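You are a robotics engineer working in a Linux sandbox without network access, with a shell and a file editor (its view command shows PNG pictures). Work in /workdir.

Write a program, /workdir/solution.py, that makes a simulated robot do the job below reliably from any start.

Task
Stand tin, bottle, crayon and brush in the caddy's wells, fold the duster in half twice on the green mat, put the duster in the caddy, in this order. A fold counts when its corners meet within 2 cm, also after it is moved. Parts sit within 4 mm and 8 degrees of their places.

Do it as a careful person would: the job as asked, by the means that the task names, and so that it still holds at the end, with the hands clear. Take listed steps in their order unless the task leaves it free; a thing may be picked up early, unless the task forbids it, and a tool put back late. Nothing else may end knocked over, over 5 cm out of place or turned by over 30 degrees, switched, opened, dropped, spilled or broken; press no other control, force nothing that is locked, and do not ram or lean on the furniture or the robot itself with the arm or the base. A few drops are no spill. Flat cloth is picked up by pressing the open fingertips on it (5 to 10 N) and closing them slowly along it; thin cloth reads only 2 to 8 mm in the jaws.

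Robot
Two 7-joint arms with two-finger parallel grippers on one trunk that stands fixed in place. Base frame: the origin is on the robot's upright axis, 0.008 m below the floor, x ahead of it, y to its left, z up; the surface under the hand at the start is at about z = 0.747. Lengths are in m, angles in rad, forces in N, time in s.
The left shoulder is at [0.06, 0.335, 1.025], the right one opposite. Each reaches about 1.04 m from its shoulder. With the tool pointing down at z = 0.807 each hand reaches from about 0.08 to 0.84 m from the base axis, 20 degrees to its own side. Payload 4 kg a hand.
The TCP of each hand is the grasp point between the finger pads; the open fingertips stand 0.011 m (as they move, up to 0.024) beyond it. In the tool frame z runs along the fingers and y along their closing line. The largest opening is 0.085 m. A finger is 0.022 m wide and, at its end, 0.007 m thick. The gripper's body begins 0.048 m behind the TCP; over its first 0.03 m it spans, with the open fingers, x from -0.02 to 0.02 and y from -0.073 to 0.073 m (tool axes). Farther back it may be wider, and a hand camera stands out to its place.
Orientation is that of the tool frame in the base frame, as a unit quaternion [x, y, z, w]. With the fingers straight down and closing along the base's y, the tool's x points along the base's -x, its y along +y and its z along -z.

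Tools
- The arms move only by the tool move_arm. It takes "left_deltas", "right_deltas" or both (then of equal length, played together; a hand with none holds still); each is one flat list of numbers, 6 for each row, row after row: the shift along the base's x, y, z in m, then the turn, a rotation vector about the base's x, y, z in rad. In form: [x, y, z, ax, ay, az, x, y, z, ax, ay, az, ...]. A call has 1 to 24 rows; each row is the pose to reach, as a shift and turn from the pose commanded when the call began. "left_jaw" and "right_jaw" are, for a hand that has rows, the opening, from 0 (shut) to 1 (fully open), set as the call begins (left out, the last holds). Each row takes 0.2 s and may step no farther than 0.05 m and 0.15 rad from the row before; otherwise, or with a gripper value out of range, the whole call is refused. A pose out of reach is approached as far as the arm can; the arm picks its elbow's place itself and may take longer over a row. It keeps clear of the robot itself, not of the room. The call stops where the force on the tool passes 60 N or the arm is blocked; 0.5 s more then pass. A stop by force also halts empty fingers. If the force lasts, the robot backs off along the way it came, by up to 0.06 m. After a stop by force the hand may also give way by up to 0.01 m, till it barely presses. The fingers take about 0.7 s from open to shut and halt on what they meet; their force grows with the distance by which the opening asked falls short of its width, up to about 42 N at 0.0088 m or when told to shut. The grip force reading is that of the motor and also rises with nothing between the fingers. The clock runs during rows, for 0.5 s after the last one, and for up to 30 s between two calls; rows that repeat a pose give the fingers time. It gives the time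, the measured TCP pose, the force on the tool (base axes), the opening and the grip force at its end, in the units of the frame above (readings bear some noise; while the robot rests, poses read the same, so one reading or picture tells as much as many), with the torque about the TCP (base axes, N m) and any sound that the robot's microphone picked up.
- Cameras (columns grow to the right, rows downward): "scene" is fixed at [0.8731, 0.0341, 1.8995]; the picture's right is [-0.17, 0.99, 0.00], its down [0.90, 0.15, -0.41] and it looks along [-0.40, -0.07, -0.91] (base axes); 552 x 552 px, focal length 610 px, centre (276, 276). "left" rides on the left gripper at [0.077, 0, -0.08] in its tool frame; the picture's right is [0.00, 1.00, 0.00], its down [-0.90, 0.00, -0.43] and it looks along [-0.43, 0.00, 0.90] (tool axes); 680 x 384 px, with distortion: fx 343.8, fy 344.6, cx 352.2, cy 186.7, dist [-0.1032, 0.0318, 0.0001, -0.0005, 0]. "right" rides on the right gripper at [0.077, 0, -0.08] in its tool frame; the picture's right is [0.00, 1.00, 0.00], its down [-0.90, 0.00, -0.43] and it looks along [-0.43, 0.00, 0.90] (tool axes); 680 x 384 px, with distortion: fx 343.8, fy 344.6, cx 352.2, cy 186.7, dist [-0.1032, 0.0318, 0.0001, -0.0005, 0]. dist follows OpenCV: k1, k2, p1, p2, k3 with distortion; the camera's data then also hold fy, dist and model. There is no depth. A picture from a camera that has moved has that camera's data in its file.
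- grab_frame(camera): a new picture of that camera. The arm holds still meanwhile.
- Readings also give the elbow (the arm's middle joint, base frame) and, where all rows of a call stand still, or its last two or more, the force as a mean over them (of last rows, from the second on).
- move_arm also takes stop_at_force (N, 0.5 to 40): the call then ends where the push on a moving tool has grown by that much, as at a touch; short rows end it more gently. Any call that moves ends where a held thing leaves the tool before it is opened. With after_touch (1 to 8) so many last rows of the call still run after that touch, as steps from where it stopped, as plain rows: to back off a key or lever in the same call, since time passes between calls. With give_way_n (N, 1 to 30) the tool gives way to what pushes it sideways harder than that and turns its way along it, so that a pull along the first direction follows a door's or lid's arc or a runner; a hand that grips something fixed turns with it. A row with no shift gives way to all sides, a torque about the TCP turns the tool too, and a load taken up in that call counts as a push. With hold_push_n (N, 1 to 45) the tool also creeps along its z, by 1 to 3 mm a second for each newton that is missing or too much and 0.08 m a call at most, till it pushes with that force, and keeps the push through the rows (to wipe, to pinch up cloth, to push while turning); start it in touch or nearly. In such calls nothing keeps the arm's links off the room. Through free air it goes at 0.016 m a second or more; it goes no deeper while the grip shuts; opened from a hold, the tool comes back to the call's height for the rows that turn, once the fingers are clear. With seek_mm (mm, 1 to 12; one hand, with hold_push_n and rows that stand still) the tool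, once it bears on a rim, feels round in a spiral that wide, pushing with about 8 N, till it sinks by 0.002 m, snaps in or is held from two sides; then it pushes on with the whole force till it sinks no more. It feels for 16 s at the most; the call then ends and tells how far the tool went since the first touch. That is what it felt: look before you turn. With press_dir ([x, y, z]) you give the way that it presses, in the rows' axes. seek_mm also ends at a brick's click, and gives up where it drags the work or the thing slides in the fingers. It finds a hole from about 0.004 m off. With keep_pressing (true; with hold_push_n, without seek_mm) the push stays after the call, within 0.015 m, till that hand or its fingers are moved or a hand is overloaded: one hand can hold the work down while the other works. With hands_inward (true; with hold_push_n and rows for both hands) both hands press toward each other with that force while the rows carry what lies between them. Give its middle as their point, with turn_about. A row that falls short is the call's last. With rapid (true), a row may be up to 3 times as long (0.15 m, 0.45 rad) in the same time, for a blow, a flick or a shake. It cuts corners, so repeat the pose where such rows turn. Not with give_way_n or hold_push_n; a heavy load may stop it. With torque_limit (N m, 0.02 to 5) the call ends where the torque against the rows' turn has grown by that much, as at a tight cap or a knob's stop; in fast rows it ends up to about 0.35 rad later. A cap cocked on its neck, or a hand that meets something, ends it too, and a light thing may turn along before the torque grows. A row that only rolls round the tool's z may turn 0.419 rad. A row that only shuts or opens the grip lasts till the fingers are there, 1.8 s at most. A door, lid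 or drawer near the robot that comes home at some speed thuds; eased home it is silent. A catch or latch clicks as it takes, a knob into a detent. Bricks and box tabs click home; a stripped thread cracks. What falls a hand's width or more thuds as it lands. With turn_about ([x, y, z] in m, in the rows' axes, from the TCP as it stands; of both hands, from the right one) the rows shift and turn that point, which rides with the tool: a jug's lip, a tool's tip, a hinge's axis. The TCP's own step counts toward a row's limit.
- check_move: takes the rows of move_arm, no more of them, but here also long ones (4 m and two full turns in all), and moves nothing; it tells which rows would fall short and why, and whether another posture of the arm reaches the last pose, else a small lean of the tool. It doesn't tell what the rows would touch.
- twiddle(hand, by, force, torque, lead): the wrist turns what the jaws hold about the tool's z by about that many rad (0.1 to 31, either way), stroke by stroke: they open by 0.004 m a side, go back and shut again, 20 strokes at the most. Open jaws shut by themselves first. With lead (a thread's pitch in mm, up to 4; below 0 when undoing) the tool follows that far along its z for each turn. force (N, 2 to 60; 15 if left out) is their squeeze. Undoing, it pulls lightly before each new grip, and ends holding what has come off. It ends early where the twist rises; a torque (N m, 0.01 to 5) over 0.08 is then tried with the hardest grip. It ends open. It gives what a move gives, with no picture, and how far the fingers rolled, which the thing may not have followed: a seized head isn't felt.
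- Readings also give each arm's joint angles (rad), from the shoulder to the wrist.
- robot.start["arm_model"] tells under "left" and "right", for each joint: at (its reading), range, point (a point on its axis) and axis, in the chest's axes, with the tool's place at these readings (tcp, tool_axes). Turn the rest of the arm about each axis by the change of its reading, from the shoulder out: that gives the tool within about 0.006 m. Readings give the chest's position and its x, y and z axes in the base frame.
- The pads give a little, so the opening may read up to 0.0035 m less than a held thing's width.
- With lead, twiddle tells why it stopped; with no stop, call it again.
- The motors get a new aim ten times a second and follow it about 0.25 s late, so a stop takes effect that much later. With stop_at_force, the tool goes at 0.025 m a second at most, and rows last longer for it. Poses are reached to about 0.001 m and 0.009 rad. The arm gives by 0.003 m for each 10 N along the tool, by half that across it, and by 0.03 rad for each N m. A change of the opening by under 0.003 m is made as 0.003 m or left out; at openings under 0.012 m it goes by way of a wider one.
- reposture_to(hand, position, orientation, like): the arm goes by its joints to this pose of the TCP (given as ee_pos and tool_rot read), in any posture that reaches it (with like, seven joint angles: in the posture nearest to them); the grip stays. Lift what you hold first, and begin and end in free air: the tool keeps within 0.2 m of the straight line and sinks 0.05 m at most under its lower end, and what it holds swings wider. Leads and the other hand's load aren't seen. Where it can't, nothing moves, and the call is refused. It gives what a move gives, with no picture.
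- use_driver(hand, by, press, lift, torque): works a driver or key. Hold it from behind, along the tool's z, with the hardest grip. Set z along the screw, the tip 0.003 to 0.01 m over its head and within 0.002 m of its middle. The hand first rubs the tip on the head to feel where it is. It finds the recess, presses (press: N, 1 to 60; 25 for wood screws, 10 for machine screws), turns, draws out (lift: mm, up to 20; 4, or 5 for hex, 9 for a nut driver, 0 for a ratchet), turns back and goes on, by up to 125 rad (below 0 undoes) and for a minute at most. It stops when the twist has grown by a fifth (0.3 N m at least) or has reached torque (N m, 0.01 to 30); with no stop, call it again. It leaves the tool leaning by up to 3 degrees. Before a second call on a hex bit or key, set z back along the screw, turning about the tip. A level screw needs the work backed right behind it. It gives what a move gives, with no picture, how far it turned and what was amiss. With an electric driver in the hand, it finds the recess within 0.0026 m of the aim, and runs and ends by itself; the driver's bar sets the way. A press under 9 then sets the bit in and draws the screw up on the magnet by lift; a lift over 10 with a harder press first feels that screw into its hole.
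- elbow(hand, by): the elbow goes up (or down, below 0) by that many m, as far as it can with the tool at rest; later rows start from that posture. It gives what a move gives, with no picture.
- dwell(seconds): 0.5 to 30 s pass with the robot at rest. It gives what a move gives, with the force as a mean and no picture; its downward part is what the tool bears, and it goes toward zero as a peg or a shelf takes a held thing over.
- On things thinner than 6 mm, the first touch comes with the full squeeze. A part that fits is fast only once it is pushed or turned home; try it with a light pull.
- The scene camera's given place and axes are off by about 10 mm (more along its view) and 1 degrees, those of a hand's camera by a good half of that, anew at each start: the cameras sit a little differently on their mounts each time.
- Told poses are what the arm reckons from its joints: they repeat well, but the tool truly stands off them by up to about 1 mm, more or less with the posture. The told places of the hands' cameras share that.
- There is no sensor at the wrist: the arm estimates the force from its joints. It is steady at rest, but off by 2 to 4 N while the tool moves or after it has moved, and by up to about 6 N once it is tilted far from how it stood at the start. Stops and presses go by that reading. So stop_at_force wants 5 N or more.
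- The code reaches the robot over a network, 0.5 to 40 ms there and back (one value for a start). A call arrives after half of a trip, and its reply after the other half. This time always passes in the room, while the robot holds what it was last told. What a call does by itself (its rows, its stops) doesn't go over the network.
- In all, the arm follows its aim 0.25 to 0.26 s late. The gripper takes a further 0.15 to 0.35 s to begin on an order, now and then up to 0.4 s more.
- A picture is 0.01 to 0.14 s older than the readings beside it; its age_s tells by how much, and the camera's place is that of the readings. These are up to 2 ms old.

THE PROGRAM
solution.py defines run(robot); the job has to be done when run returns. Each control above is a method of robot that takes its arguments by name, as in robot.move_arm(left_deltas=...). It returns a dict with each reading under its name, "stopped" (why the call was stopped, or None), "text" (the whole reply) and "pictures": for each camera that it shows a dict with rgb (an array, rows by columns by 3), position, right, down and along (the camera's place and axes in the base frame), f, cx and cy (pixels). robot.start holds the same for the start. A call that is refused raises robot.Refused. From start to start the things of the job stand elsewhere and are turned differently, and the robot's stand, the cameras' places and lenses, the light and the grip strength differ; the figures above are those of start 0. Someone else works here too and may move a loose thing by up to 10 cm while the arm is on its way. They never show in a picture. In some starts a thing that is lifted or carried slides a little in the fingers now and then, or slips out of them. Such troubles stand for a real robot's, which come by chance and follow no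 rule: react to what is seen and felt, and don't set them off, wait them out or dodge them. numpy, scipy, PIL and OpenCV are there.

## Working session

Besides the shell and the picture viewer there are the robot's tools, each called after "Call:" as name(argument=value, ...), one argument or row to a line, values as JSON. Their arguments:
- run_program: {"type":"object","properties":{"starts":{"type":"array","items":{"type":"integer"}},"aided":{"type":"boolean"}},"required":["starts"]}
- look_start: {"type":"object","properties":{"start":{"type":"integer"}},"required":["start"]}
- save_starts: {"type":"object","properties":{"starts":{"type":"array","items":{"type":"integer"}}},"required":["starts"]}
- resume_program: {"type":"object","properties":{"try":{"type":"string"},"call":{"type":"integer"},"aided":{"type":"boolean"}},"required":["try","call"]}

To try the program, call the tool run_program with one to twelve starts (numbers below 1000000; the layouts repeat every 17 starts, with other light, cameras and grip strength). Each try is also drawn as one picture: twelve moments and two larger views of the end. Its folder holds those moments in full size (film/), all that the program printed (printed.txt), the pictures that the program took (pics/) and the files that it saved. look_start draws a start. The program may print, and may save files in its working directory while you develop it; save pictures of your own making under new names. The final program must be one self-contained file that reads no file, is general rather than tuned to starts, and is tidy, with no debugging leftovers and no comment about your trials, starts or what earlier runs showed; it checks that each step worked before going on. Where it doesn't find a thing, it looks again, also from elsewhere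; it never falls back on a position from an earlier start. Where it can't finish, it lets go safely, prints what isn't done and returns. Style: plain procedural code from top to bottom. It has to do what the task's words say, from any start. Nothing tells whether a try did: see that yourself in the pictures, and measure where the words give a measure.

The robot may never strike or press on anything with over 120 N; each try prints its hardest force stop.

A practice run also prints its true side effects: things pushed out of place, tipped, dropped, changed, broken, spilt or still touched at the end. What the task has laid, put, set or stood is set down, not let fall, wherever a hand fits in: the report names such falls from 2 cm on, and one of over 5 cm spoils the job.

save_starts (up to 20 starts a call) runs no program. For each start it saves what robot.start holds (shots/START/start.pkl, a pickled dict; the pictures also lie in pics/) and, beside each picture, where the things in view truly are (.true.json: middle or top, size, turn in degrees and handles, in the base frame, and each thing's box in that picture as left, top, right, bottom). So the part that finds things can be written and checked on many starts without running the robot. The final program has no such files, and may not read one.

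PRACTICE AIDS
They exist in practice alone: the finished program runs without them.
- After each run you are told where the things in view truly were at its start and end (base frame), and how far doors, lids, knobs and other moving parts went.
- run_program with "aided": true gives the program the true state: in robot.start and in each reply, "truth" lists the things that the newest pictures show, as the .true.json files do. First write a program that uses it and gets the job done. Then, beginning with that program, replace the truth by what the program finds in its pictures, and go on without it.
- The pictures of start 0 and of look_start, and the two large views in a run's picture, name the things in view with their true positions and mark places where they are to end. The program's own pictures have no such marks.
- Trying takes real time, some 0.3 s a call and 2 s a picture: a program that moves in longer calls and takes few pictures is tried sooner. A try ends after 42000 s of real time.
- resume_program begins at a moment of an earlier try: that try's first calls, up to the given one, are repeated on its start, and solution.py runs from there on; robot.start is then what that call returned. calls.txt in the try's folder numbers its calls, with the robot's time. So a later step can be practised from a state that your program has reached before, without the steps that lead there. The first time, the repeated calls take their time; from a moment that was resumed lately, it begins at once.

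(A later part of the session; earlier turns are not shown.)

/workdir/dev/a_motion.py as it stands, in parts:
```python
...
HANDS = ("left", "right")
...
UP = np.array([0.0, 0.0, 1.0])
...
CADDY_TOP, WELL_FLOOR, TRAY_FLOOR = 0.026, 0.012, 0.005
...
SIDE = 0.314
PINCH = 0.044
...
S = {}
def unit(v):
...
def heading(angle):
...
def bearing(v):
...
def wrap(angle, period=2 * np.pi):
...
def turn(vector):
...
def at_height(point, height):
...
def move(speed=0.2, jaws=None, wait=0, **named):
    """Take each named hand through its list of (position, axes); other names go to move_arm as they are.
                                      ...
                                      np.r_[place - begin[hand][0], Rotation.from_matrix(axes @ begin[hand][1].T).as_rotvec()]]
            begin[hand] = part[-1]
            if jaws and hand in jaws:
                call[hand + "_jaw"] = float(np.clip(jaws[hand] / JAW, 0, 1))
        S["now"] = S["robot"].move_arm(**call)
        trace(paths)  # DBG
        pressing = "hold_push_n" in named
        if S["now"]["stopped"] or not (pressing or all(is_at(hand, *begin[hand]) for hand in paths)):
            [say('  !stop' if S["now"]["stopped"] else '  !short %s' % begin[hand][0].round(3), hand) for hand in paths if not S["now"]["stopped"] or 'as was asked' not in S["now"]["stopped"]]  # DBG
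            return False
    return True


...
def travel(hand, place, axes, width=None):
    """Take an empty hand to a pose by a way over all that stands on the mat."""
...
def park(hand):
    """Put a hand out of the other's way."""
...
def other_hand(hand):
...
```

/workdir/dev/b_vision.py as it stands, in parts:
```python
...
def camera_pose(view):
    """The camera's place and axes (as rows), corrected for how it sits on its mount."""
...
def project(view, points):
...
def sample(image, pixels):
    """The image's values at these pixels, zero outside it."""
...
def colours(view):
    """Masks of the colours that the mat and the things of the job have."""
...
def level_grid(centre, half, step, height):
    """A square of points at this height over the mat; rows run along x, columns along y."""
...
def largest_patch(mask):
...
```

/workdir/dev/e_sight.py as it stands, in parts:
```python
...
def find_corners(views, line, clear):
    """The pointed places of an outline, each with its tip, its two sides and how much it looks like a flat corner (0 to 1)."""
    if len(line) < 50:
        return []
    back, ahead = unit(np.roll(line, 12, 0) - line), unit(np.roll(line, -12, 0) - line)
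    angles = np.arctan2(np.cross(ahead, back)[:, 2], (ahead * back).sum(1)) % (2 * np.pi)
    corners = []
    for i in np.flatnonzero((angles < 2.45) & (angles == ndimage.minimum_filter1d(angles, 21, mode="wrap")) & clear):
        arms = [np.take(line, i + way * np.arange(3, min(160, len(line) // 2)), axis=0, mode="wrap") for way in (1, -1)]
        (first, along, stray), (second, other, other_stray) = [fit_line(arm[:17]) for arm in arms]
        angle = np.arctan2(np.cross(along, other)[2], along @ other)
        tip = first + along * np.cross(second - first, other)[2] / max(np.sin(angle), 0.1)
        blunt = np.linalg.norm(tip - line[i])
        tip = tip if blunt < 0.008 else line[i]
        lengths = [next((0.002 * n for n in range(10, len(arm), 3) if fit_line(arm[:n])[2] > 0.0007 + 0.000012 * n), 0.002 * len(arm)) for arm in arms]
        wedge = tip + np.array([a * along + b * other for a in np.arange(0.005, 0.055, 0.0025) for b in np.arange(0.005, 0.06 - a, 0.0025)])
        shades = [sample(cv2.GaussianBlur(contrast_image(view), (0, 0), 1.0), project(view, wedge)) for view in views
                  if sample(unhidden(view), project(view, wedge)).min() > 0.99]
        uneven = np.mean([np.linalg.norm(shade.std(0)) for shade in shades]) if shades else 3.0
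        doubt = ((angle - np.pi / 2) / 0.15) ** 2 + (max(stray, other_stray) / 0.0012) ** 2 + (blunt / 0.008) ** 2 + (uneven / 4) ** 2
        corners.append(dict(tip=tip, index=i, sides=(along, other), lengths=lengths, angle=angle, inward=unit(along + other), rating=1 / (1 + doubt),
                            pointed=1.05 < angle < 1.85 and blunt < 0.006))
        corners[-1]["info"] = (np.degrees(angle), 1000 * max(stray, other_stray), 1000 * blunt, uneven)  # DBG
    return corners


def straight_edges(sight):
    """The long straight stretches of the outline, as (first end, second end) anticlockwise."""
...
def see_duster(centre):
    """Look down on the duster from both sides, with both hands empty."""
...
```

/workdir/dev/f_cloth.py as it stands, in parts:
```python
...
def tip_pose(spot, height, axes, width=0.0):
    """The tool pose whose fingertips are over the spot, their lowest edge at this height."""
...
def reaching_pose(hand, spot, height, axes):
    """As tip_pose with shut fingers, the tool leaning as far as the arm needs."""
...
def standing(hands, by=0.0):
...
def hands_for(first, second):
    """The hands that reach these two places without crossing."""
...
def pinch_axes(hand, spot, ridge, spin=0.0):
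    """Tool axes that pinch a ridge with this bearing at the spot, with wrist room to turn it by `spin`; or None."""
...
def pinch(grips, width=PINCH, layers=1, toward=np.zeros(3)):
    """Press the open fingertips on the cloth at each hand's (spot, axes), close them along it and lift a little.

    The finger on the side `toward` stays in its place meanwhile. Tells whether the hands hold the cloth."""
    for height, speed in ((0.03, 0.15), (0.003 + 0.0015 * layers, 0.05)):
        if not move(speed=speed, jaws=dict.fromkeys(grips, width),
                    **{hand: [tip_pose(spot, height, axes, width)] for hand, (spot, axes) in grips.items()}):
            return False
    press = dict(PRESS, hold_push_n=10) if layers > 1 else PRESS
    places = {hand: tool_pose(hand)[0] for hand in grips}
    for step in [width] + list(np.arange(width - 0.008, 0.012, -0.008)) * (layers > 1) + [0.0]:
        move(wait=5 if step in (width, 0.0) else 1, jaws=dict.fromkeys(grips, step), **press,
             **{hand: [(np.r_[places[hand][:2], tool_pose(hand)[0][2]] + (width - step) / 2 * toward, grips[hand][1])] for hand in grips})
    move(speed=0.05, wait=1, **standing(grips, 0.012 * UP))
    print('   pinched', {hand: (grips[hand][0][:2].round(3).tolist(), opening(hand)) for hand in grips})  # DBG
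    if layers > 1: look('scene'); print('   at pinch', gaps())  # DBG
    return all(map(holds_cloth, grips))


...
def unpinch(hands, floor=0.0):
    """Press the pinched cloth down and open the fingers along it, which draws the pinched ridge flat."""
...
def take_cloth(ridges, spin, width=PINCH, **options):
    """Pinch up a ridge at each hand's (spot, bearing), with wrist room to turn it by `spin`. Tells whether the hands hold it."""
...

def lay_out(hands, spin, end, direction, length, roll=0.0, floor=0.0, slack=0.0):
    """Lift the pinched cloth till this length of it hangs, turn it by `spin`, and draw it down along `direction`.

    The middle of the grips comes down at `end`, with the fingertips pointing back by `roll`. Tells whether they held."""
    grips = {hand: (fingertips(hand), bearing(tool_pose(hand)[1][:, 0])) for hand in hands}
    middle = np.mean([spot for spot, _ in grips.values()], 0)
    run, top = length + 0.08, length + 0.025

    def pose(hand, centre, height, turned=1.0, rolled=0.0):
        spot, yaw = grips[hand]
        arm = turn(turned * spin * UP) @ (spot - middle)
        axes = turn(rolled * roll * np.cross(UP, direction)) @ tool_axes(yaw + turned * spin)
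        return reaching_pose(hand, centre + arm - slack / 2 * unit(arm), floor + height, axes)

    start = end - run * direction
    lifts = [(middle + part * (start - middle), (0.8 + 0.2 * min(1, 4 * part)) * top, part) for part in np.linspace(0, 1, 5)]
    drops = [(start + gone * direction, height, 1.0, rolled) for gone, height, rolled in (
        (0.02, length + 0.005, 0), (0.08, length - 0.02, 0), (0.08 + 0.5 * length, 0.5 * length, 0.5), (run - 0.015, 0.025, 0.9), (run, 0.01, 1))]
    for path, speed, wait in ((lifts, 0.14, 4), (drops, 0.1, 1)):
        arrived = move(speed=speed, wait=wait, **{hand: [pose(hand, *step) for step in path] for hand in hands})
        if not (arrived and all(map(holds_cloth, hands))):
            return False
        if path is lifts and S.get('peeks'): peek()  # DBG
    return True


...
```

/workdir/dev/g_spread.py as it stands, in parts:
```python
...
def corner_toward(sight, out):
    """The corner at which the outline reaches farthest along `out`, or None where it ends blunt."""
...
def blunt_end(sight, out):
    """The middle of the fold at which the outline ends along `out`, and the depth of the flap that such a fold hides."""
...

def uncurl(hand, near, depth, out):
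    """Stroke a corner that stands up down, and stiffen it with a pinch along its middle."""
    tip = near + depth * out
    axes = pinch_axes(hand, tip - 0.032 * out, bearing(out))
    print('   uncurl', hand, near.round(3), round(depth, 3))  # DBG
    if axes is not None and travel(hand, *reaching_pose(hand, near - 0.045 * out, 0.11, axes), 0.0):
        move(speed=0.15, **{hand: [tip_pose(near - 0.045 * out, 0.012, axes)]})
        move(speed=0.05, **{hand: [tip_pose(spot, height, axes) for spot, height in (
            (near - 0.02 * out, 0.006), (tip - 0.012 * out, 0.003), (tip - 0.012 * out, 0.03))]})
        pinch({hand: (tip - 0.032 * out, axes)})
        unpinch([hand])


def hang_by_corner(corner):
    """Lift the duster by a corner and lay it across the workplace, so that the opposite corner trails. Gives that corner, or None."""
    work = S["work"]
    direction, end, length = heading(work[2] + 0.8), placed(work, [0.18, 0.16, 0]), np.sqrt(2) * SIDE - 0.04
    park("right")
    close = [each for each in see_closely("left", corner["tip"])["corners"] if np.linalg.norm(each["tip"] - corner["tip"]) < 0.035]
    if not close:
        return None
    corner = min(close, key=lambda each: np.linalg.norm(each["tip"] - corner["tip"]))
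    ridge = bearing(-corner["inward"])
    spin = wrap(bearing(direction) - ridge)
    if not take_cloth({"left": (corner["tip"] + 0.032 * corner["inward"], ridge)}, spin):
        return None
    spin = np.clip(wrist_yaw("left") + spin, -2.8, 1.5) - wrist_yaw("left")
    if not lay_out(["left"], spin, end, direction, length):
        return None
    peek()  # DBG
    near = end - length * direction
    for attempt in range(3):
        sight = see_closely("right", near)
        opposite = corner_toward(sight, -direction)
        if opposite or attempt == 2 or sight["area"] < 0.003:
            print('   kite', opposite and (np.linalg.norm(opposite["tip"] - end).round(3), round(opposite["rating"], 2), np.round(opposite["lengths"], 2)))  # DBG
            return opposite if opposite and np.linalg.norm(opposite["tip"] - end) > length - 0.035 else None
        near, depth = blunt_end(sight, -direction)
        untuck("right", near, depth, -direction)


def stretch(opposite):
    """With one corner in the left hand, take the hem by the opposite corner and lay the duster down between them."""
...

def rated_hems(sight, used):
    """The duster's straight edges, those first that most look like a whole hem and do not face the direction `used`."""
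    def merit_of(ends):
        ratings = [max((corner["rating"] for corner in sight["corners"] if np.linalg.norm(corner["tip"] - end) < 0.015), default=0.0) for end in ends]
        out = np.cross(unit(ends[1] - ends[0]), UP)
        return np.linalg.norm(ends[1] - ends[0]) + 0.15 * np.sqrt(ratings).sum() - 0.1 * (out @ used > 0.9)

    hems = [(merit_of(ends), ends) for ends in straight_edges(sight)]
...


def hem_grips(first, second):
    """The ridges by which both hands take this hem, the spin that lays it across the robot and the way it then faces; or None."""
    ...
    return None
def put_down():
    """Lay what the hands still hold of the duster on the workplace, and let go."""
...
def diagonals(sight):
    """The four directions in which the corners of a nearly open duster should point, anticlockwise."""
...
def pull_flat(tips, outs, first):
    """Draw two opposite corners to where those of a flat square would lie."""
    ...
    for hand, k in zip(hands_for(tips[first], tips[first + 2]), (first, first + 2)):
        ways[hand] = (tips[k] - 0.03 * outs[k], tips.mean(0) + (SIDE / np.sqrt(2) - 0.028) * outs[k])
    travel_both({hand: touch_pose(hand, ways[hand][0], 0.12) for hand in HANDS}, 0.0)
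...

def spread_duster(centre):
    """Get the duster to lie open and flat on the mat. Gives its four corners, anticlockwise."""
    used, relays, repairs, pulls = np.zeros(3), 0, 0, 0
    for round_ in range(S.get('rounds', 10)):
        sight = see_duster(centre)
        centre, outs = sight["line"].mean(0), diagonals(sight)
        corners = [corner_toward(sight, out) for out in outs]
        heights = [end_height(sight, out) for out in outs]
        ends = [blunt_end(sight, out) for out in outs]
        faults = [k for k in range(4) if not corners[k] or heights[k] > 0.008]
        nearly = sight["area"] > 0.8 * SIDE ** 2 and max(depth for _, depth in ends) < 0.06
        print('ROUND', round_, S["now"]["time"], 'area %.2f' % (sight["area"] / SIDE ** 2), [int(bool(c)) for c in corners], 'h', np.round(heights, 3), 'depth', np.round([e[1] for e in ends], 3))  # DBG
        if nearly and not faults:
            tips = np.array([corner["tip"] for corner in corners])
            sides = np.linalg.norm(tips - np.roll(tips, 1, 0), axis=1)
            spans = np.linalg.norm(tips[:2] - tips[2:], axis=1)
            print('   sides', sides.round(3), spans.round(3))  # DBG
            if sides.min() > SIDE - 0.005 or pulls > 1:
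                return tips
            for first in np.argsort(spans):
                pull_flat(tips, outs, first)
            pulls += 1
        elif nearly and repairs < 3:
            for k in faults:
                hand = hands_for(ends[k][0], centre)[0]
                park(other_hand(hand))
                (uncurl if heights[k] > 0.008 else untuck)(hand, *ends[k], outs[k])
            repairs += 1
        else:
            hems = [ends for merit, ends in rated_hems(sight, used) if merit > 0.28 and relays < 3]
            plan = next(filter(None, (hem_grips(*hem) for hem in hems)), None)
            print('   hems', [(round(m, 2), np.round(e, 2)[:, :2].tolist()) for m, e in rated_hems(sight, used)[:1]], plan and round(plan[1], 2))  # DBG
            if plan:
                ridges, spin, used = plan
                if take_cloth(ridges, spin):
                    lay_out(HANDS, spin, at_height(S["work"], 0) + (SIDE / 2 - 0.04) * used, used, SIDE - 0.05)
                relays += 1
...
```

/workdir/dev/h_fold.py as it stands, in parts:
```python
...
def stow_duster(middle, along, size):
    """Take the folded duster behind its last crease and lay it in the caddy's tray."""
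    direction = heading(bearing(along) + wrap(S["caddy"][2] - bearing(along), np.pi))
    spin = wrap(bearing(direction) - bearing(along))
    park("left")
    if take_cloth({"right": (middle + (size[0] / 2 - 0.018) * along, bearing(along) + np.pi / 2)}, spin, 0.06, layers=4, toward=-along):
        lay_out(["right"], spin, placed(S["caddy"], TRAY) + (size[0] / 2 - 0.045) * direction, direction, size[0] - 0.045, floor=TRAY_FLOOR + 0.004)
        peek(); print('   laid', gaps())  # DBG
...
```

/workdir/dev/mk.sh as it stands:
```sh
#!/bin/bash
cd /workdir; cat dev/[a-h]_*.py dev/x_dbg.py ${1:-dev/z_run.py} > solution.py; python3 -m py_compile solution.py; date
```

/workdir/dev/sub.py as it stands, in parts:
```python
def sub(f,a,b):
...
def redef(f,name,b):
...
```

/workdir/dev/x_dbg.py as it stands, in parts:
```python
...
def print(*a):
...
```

View /workdir/dev/t.png

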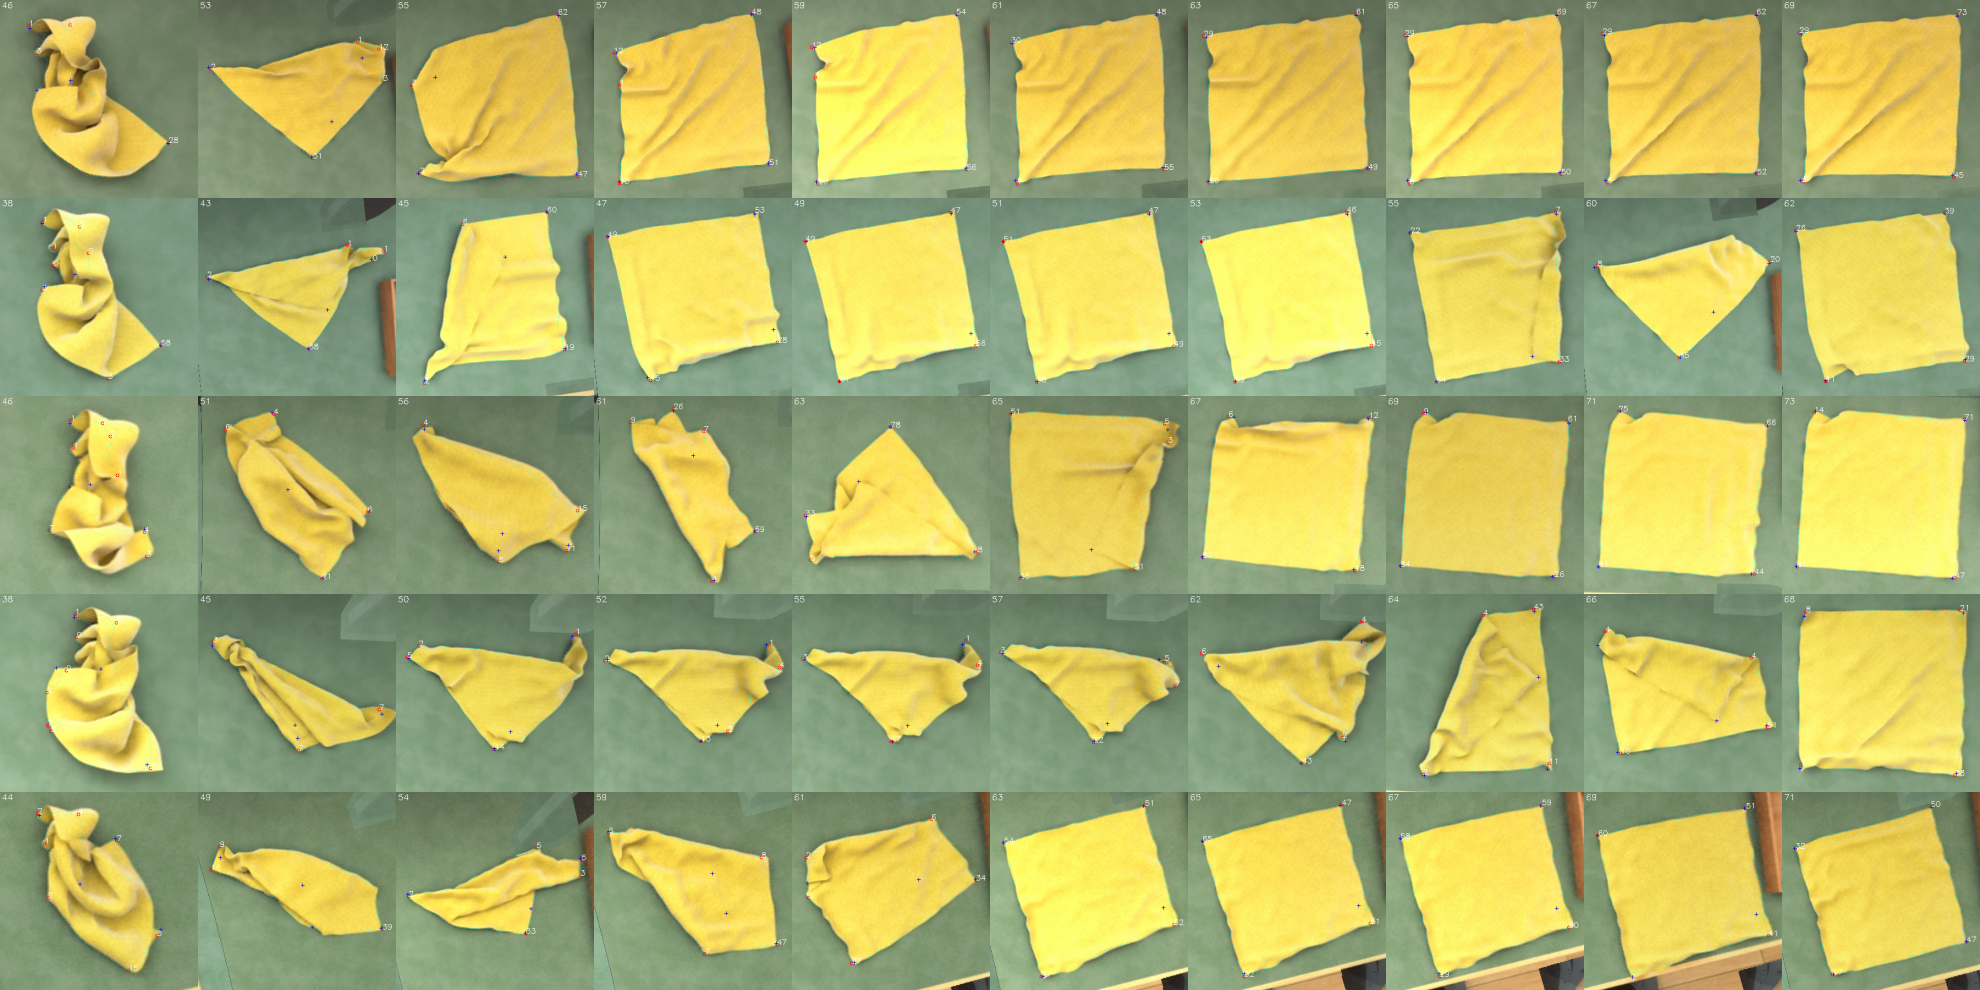

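```bash
cd /workdir && python3 - <<'P'
import sys; sys.path.insert(0,'dev')
from sub import sub, redef
redef('e_sight.py','end_height','''
def end_height(views, end, out):
    """How high the duster stands where it ends along `out`, from how differently the two cameras see that end."""
    grid = level_grid(end, 0.04, 0.0005, 0.001)
    reaches, slopes = [], []
    for view in views:
        camera = camera_pose(view)[0]
        patch = largest_patch(sample(colours(view)["cloth"], project(view, grid)) > 0.6)
        reaches.append((grid[patch] @ out).max(initial=end @ out))
        slopes.append((end - camera) @ out / (camera[2] - S["table"]))
    return (reaches[0] - reaches[-1]) * (slopes[0] - slopes[-1]) / max((slopes[0] - slopes[-1]) ** 2, 0.1)
''')
sub('e_sight.py','''        doubt = ((angle - np.pi / 2) / 0.15) ** 2 + (max(stray, other_stray) / 0.0012) ** 2 + (blunt / 0.008) ** 2 + (uneven / 4) ** 2
''','''        height = max(end_height(views, tip, -unit(3 * a + b)) for a, b in ((along, other), (other, along)))
        doubt = np.sum(np.square([(angle - np.pi / 2) / 0.15, max(stray, other_stray) / 0.0012, blunt / 0.008, uneven / 4, height / 0.007]))
''')
sub('e_sight.py','1000 * blunt, uneven)','1000 * blunt, uneven, 1000 * height)')
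sub('f_cloth.py','**standing(grips, 0.012 * UP))','**standing(grips, 0.018 * UP))')
sub('a_motion.py','''for hand in paths if not S["now"]["stopped"] or 'as was asked' not in S["now"]["stopped"]]''','''for hand in paths if (sys._getframe(1).f_code.co_name != 'pinch' if not S["now"]["stopped"] else 'as was asked' not in S["now"]["stopped"])]''')
redef('g_spread.py','uncurl','''
def uncurl(hand, near, depth, out):
    """Stroke a corner that stands up down, and stiffen it with a pinch along its middle."""
    tip = near + depth * out
    axes = pinch_axes(hand, tip - 0.032 * out, bearing(out))
    print('   uncurl', hand, near.round(3), round(depth, 3))  # DBG
    if axes is not None and travel(hand, *reaching_pose(hand, near - 0.045 * out, 0.11, axes), 0.0):
        move(speed=0.15, **{hand: [tip_pose(near - 0.045 * out, 0.012, axes)]})
        move(speed=0.05, **{hand: [tip_pose(spot, height, axes) for spot, height in (
            (near - 0.02 * out, 0.007), (tip - 0.012 * out, 0.004), (tip - 0.012 * out, 0.03))]})
        pinch({hand: (tip - 0.032 * out, axes)})
        unpinch([hand])
''')
sub('g_spread.py','''    if not take_cloth({"left": (corner["tip"] + 0.032 * corner["inward"], ridge)}, spin):''','''    if not take_cloth({"left": (corner["tip"] + 0.032 * corner["inward"], ridge)}, spin, PINCH if corner["rating"] > 0.2 else 0.052):''')
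sub('g_spread.py','> length - 0.035 else None','> length - 0.035 - 0.035 * (opposite["rating"] > 0.3) else None')
redef('g_spread.py','rated_hems','''
def likely_hems(sight, used):
    """Pairs of spots to take the duster by, just inside its straight edges: first those that most look like a whole hem.

    The edge that faces `used` is the one it was last held by."""
    hems = []
    for first, second in straight_edges(sight):
        along = unit(second - first)
        out = np.cross(along, UP)
        ratings = np.array([max((corner["rating"] for corner in sight["corners"] if np.linalg.norm(corner["tip"] - end) < 0.015), default=0.0)
                            for end in (first, second)])
        insets = np.where(ratings > 0.15, 0.022, 0.045)
        hems.append((np.linalg.norm(second - first) + 0.15 * np.sqrt(ratings).sum() - 0.15 * (out @ used > 0.9),
                     (first + insets[0] * along - 0.028 * out, second - insets[1] * along - 0.028 * out)))
    hems.sort(key=lambda hem: -hem[0])
    print('   hem', [(round(float(m), 2), np.round(e, 2)[:, :2].tolist()) for m, e in hems[:1]])  # DBG
    return [spots for likeness, spots in hems if likeness > 0.28]
''')
redef('g_spread.py','hem_grips','''
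def hem_grips(spots):
    """The ridges by which both hands take a hem at these spots, the spin that lays it across the robot and the way it then faces; or None."""
    along = unit(spots[1] - spots[0])
    ridges = {hand: (spot, bearing(along)) for hand, spot in zip(hands_for(*spots), spots)}
    spin = wrap(S["work"][2] + np.pi / 2 - bearing(ridges["left"][0] - ridges["right"][0]))
    if all(pinch_axes(hand, *ridge, spin) is not None for hand, ridge in ridges.items()):
        return ridges, spin, turn(spin * UP) @ np.cross(along, UP)
    return None


def lay_anew(sight, used, by_hem):
    """Hang the duster up and lay it out again: by a hem if one shows, else by two opposite corners. Gives the way the held edge faces."""
    work = S["work"]
    plan = next(filter(None, map(hem_grips, likely_hems(sight, used))), None) if by_hem else None
    if plan:
        ridges, spin, used = plan
        if take_cloth(ridges, spin):
            lay_out(HANDS, spin, at_height(work, 0) + (SIDE / 2 - 0.04) * used, used, SIDE - 0.05)
    else:
        opposite, used = hang_by_corner(max(sight["corners"], key=lambda corner: corner["rating"])), heading(work[2])
        if opposite:
            stretch(opposite)
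    put_down()
    return used
''')
sub('g_spread.py','(tips[k] - 0.03 * outs[k], tips.mean(0) + (SIDE / np.sqrt(2) - 0.028) * outs[k])','(tips[k] - 0.021 * outs[k], tips.mean(0) + (SIDE / np.sqrt(2) - 0.019) * outs[k])')
redef('g_spread.py','spread_duster','''
def spread_duster(centre):
    """Get the duster to lie open and flat on the mat. Gives its four corners, anticlockwise."""
    used, largest, idle, repairs, pulls = np.zeros(3), 0.0, 0, 0, 0
    for round_ in range(S.get('rounds', 22)):
        sight = see_duster(centre)
        centre, outs, share = sight["line"].mean(0), diagonals(sight), sight["area"] / SIDE ** 2
        corners = [corner_toward(sight, out) for out in outs]
        ends = [blunt_end(sight, out) for out in outs]
        tips = np.array([corner["tip"] if corner else sight["line"][np.argmax(sight["line"] @ out)] for corner, out in zip(corners, outs)])
        heights = [end_height(sight["views"], tip, out) for tip, out in zip(tips, outs)]
        sides = np.linalg.norm(tips - np.roll(tips, 1, 0), axis=1)
        spans = np.linalg.norm(tips[:2] - tips[2:], axis=1)
        lenience = 0.0004 * max(round_ - 8, 0)
        curls = [k for k in range(4) if heights[k] > (0.008 if pulls else 0.012) + lenience]
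        tucks = [k for k in range(4) if not corners[k] and ends[k][1] > 0.012 and k not in curls]
        nearly = share > 0.8 and max(depth for _, depth in ends) < 0.06 and sight["clear"].all()
        print('ROUND', round_, S["now"]["time"], 'area %.2f' % share, ''.join(str(int(bool(c))) for c in corners), 'h', mm(heights), 'depth', mm([e[1] for e in ends]), mm(sides), mm(spans))  # DBG
        if nearly and not curls + tucks and share > 0.96 - 4 * lenience and sides.min() > SIDE - 0.007 - lenience and np.ptp(spans) < 0.01 + lenience:
            return tips
        if nearly and curls + tucks and repairs < 2:
            for k in curls + tucks:
                hand = min(hands_for(tips[k], centre), key=lambda each: k in curls and pinch_axes(each, tips[k] - 0.02 * outs[k], bearing(outs[k])) is None)
                park(other_hand(hand))
                (uncurl if k in curls else untuck)(hand, *ends[k], outs[k])
            repairs += 1
        elif nearly and not tucks and pulls < 2:
            for first in np.argsort(spans):
                pull_flat(tips, outs, first)
            pulls += 1
        else:
            idle, largest = (0, share) if share > min(largest + 0.03, 0.8) or idle > 1 else (idle + 1, largest)
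            used = lay_anew(sight, used, by_hem=idle < 2)
            centre, repairs, pulls = at_height(S["work"], 0), 0, 0
    raise RuntimeError("the duster would not lie flat")
''')
sub('h_fold.py','''    direction = heading(bearing(along) + wrap(S["caddy"][2] - bearing(along), np.pi))
''','''    middle_way = S["work"][2] - np.pi / 4
    direction = heading(middle_way + wrap(S["caddy"][2] - middle_way, np.pi))
''')
sub('h_fold.py','floor=TRAY_FLOOR + 0.004)','floor=TRAY_FLOOR + 0.004,\n                over=0.09 * (np.cos(S["caddy"][2] - S["work"][2]) > 0.4))')
sub('f_cloth.py','roll=0.0, floor=0.0, slack=0.0):','roll=0.0, floor=0.0, slack=0.0, over=0.0):')
sub('f_cloth.py','''    lifts = [(middle + part * (start - middle), (0.8 + 0.2 * min(1, 4 * part)) * top, part) for part in np.linspace(0, 1, 5)]
''','''    lifts = [(middle + part * (start - middle), top + over, part) for part in np.linspace(0, 1, 5)] + [(start, top)]
''')
open('dev/x_dbg.py','a').write("def mm(a): return np.round(1000 * np.array(a)).astype(int)\n")
P
sed -i 's/opposite and (np.linalg.norm(opposite\["tip"\] - end).round(3), round(opposite\["rating"\], 2), np.round(opposite\["lengths"\], 2))/opposite and mm([np.linalg.norm(opposite["tip"] - end), opposite["rating"], *opposite["lengths"]])/' dev/g_spread.py; dev/mk.sh
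```

```text
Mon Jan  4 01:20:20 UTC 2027
```

Call:
run_program(
  starts=[2,4,12,13,14,15],
  aided=true,
)

```text
start 2: the program ran to its end; ended at 461 s after 252 calls; force stops 0; side effects: none; picture: runs/031_start2/film.png
truly, at the start (base frame, m): caddy middle [0.625, -0.274, 0.75], turned -80.0 degrees; wax tin middle [0.49, -0.112, 0.752], turned 163.0 degrees; oil bottle middle [0.617, -0.022, 0.777], turned 168.0 degrees; filler crayon middle [0.589, -0.128, 0.77], turned 173.0 degrees; buffing brush middle [0.561, 0.058, 0.754], turned 101.0 degrees; duster middle [0.52, 0.252, 0.756], its own corners [[0.632, 0.278, 0.738], [0.528, 0.262, 0.738], [0.391, 0.161, 0.738], [0.537, 0.309, 0.74]], 26% lying open; green mat top [0.706, 0.01, 0.737], turned 99.0 degrees; caddy top [0.592, -0.279, 0.742], turned 100.0 degrees; drawer pull middle [0.526, -0.569, 0.758], turned -81.0 degrees; short divider middle [0.719, -0.509, 0.753], turned -81.0 degrees
truly, at the end (base frame, m): caddy middle [0.625, -0.274, 0.75], turned -80.0 degrees; wax tin middle [0.725, -0.176, 0.764], turned 146.0 degrees; oil bottle middle [0.735, -0.236, 0.789], turned -166.0 degrees; filler crayon middle [0.744, -0.289, 0.782], turned 51.0 degrees; buffing brush middle [0.753, -0.344, 0.766], turned 10.0 degrees; duster middle [0.601, -0.274, 0.75], its own corners [[0.689, -0.207, 0.743], [0.592, -0.176, 0.744], [0.67, -0.198, 0.745], [0.652, -0.204, 0.743]], 25% lying open; green mat top [0.706, 0.01, 0.737], turned 99.0 degrees; caddy top [0.593, -0.28, 0.742], turned 100.0 degrees; short divider middle [0.719, -0.509, 0.753], turned -81.0 degrees; drawer pull middle [0.526, -0.569, 0.758], turned -81.0 degrees; long divider middle [0.604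, -0.583, 0.753], turned -81.0 degrees; short divider middle [0.726, -0.551, 0.753], turned -81.0 degrees; drawer side middle [0.732, -0.593, 0.765], turned -81.0 degrees; drawer pull middle [0.535, -0.628, 0.758], turned -81.0 degrees; drawer side middle [0.739, -0.638, 0.765], turned -81.0 degrees

start 4: the program ran to its end; ended at 430 s after 246 calls; force stops 0; side effects: none; picture: runs/031_start4/film.png
truly, at the start (base frame, m): caddy middle [0.743, -0.21, 0.756], turned 94.0 degrees; wax tin middle [0.628, -0.019, 0.758], turned -160.0 degrees; oil bottle middle [0.593, 0.092, 0.783], turned 9.0 degrees; filler crayon middle [0.527, -0.165, 0.776], turned 31.0 degrees; buffing brush middle [0.426, 0.028, 0.76], turned 114.0 degrees; duster middle [0.47, 0.297, 0.762], its own corners [[0.595, 0.311, 0.747], [0.495, 0.295, 0.744], [0.363, 0.205, 0.744], [0.486, 0.342, 0.744]], 25% lying open; green mat top [0.686, 0.054, 0.743], turned 102.0 degrees; caddy top [0.776, -0.208, 0.748], turned -86.0 degrees; scrap tray middle [0.374, 0.489, 0.754], turned -78.0 degrees
truly, at the end (base frame, m): caddy middle [0.743, -0.21, 0.756], turned 94.0 degrees; wax tin middle [0.635, -0.297, 0.77], turned 176.0 degrees; oil bottle middle [0.63, -0.235, 0.795], turned 26.0 degrees; filler crayon middle [0.627, -0.183, 0.788], turned 80.0 degrees; buffing brush middle [0.623, -0.128, 0.772], turned -176.0 degrees; duster middle [0.772, -0.197, 0.761], its own corners [[0.837, -0.11, 0.749], [0.725, -0.103, 0.756], [0.699, -0.164, 0.761], [0.808, -0.104, 0.75]], 25% lying open; green mat top [0.686, 0.054, 0.743], turned 102.0 degrees; caddy top [0.776, -0.208, 0.748], turned -86.0 degrees; short divider middle [0.728, -0.463, 0.759],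 turned -78.0 degrees; short divider middle [0.737, -0.505, 0.759], turned -78.0 degrees; drawer side middle [0.745, -0.547, 0.771], turned -78.0 degrees; drawer side middle [0.755, -0.591, 0.771], turned -78.0 degrees; long divider middle [0.617, -0.543, 0.759], turned -78.0 degrees

start 12: the program ran to its end; ended at 847 s after 473 calls; force stops 0; side effects: none; picture: runs/031_start12/film.png
truly, at the start (base frame, m): caddy middle [0.495, -0.105, 0.756], turned -176.0 degrees; wax tin middle [0.352, 0.119, 0.758], turned 85.0 degrees; oil bottle middle [0.624, 0.196, 0.783], turned 50.0 degrees; filler crayon middle [0.407, 0.155, 0.776], turned 40.0 degrees; buffing brush middle [0.576, 0.114, 0.76], turned -164.0 degrees; duster middle [0.473, 0.398, 0.765], its own corners [[0.573, 0.458, 0.744], [0.492, 0.406, 0.744], [0.38, 0.27, 0.744], [0.473, 0.454, 0.744]], 27% lying open; green mat top [0.607, 0.163, 0.743], turned 98.0 degrees; caddy top [0.493, -0.072, 0.748], turned 4.0 degrees; scrap tray middle [0.323, 0.616, 0.754], turned -82.0 degrees
truly, at the end (base frame, m): caddy middle [0.495, -0.105, 0.756], turned -176.0 degrees; wax tin middle [0.583, -0.212, 0.77], turned 33.0 degrees; oil bottle middle [0.523, -0.217, 0.795], turned 39.0 degrees; filler crayon middle [0.471, -0.221, 0.788], turned -2.0 degrees; buffing brush middle [0.413, -0.226, 0.772], turned 96.0 degrees; duster middle [0.491, 0.266, 0.746], its own corners [[0.369, 0.09, 0.744], [0.371, 0.357, 0.744], [0.621, 0.443, 0.744], [0.666, 0.141, 0.744]], 91% lying open; green mat top [0.607, 0.163, 0.743], turned 98.0 degrees; caddy top [0.493, -0.072, 0.748], turned 4.0 degrees; scrap tray middle [0.323, 0.616, 0.754], turned -82.0 degrees; drawer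 pull middle [0.425, -0.415, 0.764], turned -82.0 degrees; long divider middle [0.503, -0.429, 0.759], turned -82.0 degrees
FAILED the duster would not lie flat

start 13: the program ran to its end; ended at 907 s after 518 calls; force stops 0; side effects: none; picture: runs/031_start13/film.png
truly, at the start (base frame, m): caddy middle [0.512, -0.404, 0.744], turned 75.0 degrees; wax tin middle [0.469, -0.027, 0.745], turned 107.0 degrees; oil bottle middle [0.656, -0.132, 0.771], turned 0.0 degrees; filler crayon middle [0.644, -0.203, 0.764], turned -68.0 degrees; buffing brush middle [0.393, -0.205, 0.747], turned 74.0 degrees; duster middle [0.546, 0.145, 0.752], its own corners [[0.671, 0.151, 0.734], [0.571, 0.143, 0.732], [0.419, 0.109, 0.732], [0.585, 0.189, 0.737]], 24% lying open; green mat top [0.669, -0.101, 0.731], turned 90.0 degrees; caddy top [0.544, -0.413, 0.736], turned -105.0 degrees; short divider middle [0.6, -0.615, 0.747], turned -90.0 degrees; drawer pull middle [0.399, -0.644, 0.752], turned -90.0 degrees; long divider middle [0.474, -0.669, 0.747], turned -90.0 degrees; short divider middle [0.599, -0.657, 0.747], turned -90.0 degrees; drawer side middle [0.599, -0.7, 0.759], turned -90.0 degrees; drawer pull middle [0.399, -0.704, 0.752], turned -90.0 degrees; scrap tray middle [0.458, 0.391, 0.742], turned -90.0 degrees; drawer side middle [0.599, -0.745, 0.759], turned -90.0 degrees
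truly, at the end (base frame, m): caddy middle [0.512, -0.404, 0.744], turned 75.0 degrees; wax tin middle [0.381, -0.451, 0.758], turned 63.0 degrees; oil bottle middle [0.398, -0.391, 0.783], turned 12.0 degrees; filler crayon middle [0.412, -0.34, 0.776], turned -35.0 degrees; buffing brush middle [0.425, -0.288, 0.759], turned 165.0 degrees; duster middle [0.546, 0.025, 0.733], its own corners [[0.69, -0.142, 0.735], [0.705, 0.17, 0.732], [0.429, 0.187, 0.732], [0.413, -0.129, 0.732]], 93% lying open; green mat top [0.669, -0.101, 0.731], turned 90.0 degrees; caddy top [0.544, -0.413, 0.736], turned -105.0 degrees; scrap tray middle [0.458, 0.391, 0.742], turned -90.0 degrees; drawer pull middle [0.399, -0.644, 0.752], turned -90.0 degrees; drawer pull middle [0.399, -0.704, 0.752], turned -90.0 degrees; long divider middle [0.474, -0.669, 0.747], turned -90.0 degrees; shelf unit middle [0.624, 0.524, 0.779], turned -90.0 degrees; cherry insert middle [0.537, 0.533, 0.768], turned -90.0 degrees; cherry insert middle [0.487, 0.534, 0.768], turned -90.0 degrees; short divider middle [0.6, -0.615, 0.747], turned -90.0 degrees
FAILED the duster would not lie flat

start 14: the program ran to its end; ended at 534 s after 317 calls; force stops 0; side effects: none; picture: runs/031_start14/film.png
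truly, at the start (base frame, m): caddy middle [0.692, -0.29, 0.748], turned -11.0 degrees; wax tin middle [0.488, -0.149, 0.75], turned -149.0 degrees; oil bottle middle [0.649, -0.07, 0.775], turned -156.0 degrees; filler crayon middle [0.474, 0.109, 0.769], turned 91.0 degrees; buffing brush middle [0.451, 0.057, 0.752], turned -105.0 degrees; duster middle [0.573, 0.192, 0.755], its own corners [[0.699, 0.209, 0.737], [0.6, 0.187, 0.736], [0.451, 0.108, 0.736], [0.581, 0.237, 0.773]], 19% lying open; green mat top [0.655, 0.008, 0.735], turned 87.0 degrees; caddy top [0.686, -0.322, 0.74], turned 169.0 degrees; scrap tray middle [0.468, 0.509, 0.746], turned -93.0 degrees; short divider middle [0.561, -0.503, 0.751], turned -93.0 degrees; drawer pull middle [0.359, -0.522, 0.756], turned -93.0 degrees; short divider middle [0.558, -0.545, 0.751], turned -93.0 degrees; long divider middle [0.433, -0.551, 0.751], turned -93.0 degrees
truly, at the end (base frame, m): caddy middle [0.692, -0.29, 0.748], turned -11.0 degrees; wax tin middle [0.636, -0.164, 0.762], turned -148.0 degrees; oil bottle middle [0.696, -0.175, 0.787], turned -179.0 degrees; filler crayon middle [0.748, -0.184, 0.78], turned 51.0 degrees; buffing brush middle [0.802, -0.195, 0.764], turned -101.0 degrees; duster middle [0.678, -0.325, 0.747], its own corners [[0.602, -0.256, 0.741], [0.603, -0.253, 0.741], [0.622, -0.235, 0.743], [0.62, -0.249, 0.741]], 24% lying open; green mat top [0.655, 0.008, 0.735], turned 87.0 degrees; caddy top [0.686, -0.322, 0.74], turned 169.0 degrees; short divider middle [0.561, -0.503, 0.751], turned -93.0 degrees; short divider middle [0.558, -0.545, 0.751], turned -93.0 degrees; drawer side middle [0.556, -0.588, 0.763], turned -93.0 degrees; drawer side middle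 [0.553, -0.633, 0.763], turned -93.0 degrees; long divider middle [0.433, -0.551, 0.751], turned -93.0 degrees; drawer leaflet middle [0.739, -0.813, 0.868], turned -93.0 degrees

start 15: the program ran to its end; ended at 770 s after 441 calls; force stops 0; side effects: none; picture: runs/031_start15/film.png
truly, at the start (base frame, m): caddy middle [0.529, -0.422, 0.754], turned -89.0 degrees; wax tin middle [0.427, -0.189, 0.756], turned -100.0 degrees; oil bottle middle [0.419, -0.064, 0.781], turned -96.0 degrees; filler crayon middle [0.716, -0.242, 0.774], turned 93.0 degrees; buffing brush middle [0.612, -0.231, 0.758], turned -18.0 degrees; duster middle [0.596, 0.168, 0.759], its own corners [[0.713, 0.137, 0.742], [0.615, 0.157, 0.742], [0.447, 0.153, 0.742], [0.62, 0.241, 0.742]], 27% lying open; green mat top [0.687, -0.132, 0.741], turned 83.0 degrees; caddy top [0.496, -0.423, 0.746], turned 91.0 degrees; short divider middle [0.557, -0.634, 0.757], turned -97.0 degrees; drawer pull middle [0.355, -0.638, 0.762], turned -97.0 degrees; long divider middle [0.426, -0.673, 0.757], turned -97.0 degrees; short divider middle [0.551, -0.676, 0.757], turned -97.0 degrees; drawer pull middle [0.347, -0.698, 0.762], turned -97.0 degrees; drawer side middle [0.546, -0.719, 0.769], turned -97.0 degrees
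truly, at the end (base frame, m): caddy middle [0.529, -0.422, 0.754], turned -89.0 degrees; wax tin middle [0.642, -0.34, 0.768], turned -116.0 degrees; oil bottle middle [0.643, -0.403, 0.793], turned -172.0 degrees; filler crayon middle [0.644, -0.455, 0.786], turned 15.0 degrees; buffing brush middle [0.645, -0.509, 0.77], turned -179.0 degrees; duster middle [0.503, -0.428, 0.75], its own corners [[0.588, -0.36, 0.747], [0.568, -0.362, 0.748], [0.568, -0.349, 0.765], [0.554, -0.361, 0.761]], 26% lying open; green mat top [0.687, -0.132, 0.741], turned 83.0 degrees; caddy top [0.496, -0.423, 0.746], turned 91.0 degrees; short divider middle [0.557, -0.634, 0.757], turned -97.0 degrees; long divider middle [0.426, -0.673, 0.757], turned -97.0 degrees; short divider middle [0.551, -0.676, 0.757], turned -97.0 degrees; drawer pull middle [0.355, -0.638, 0.762], turned -97.0 degrees; drawer side middle [0.546, -0.719, 0.769], turned -97.0 degrees; drawer pull middle [0.347, -0.698, 0.762], turned -97.0 degrees; drawer side middle [0.54, -0.763, 0.769], turned -97.0 degrees
```

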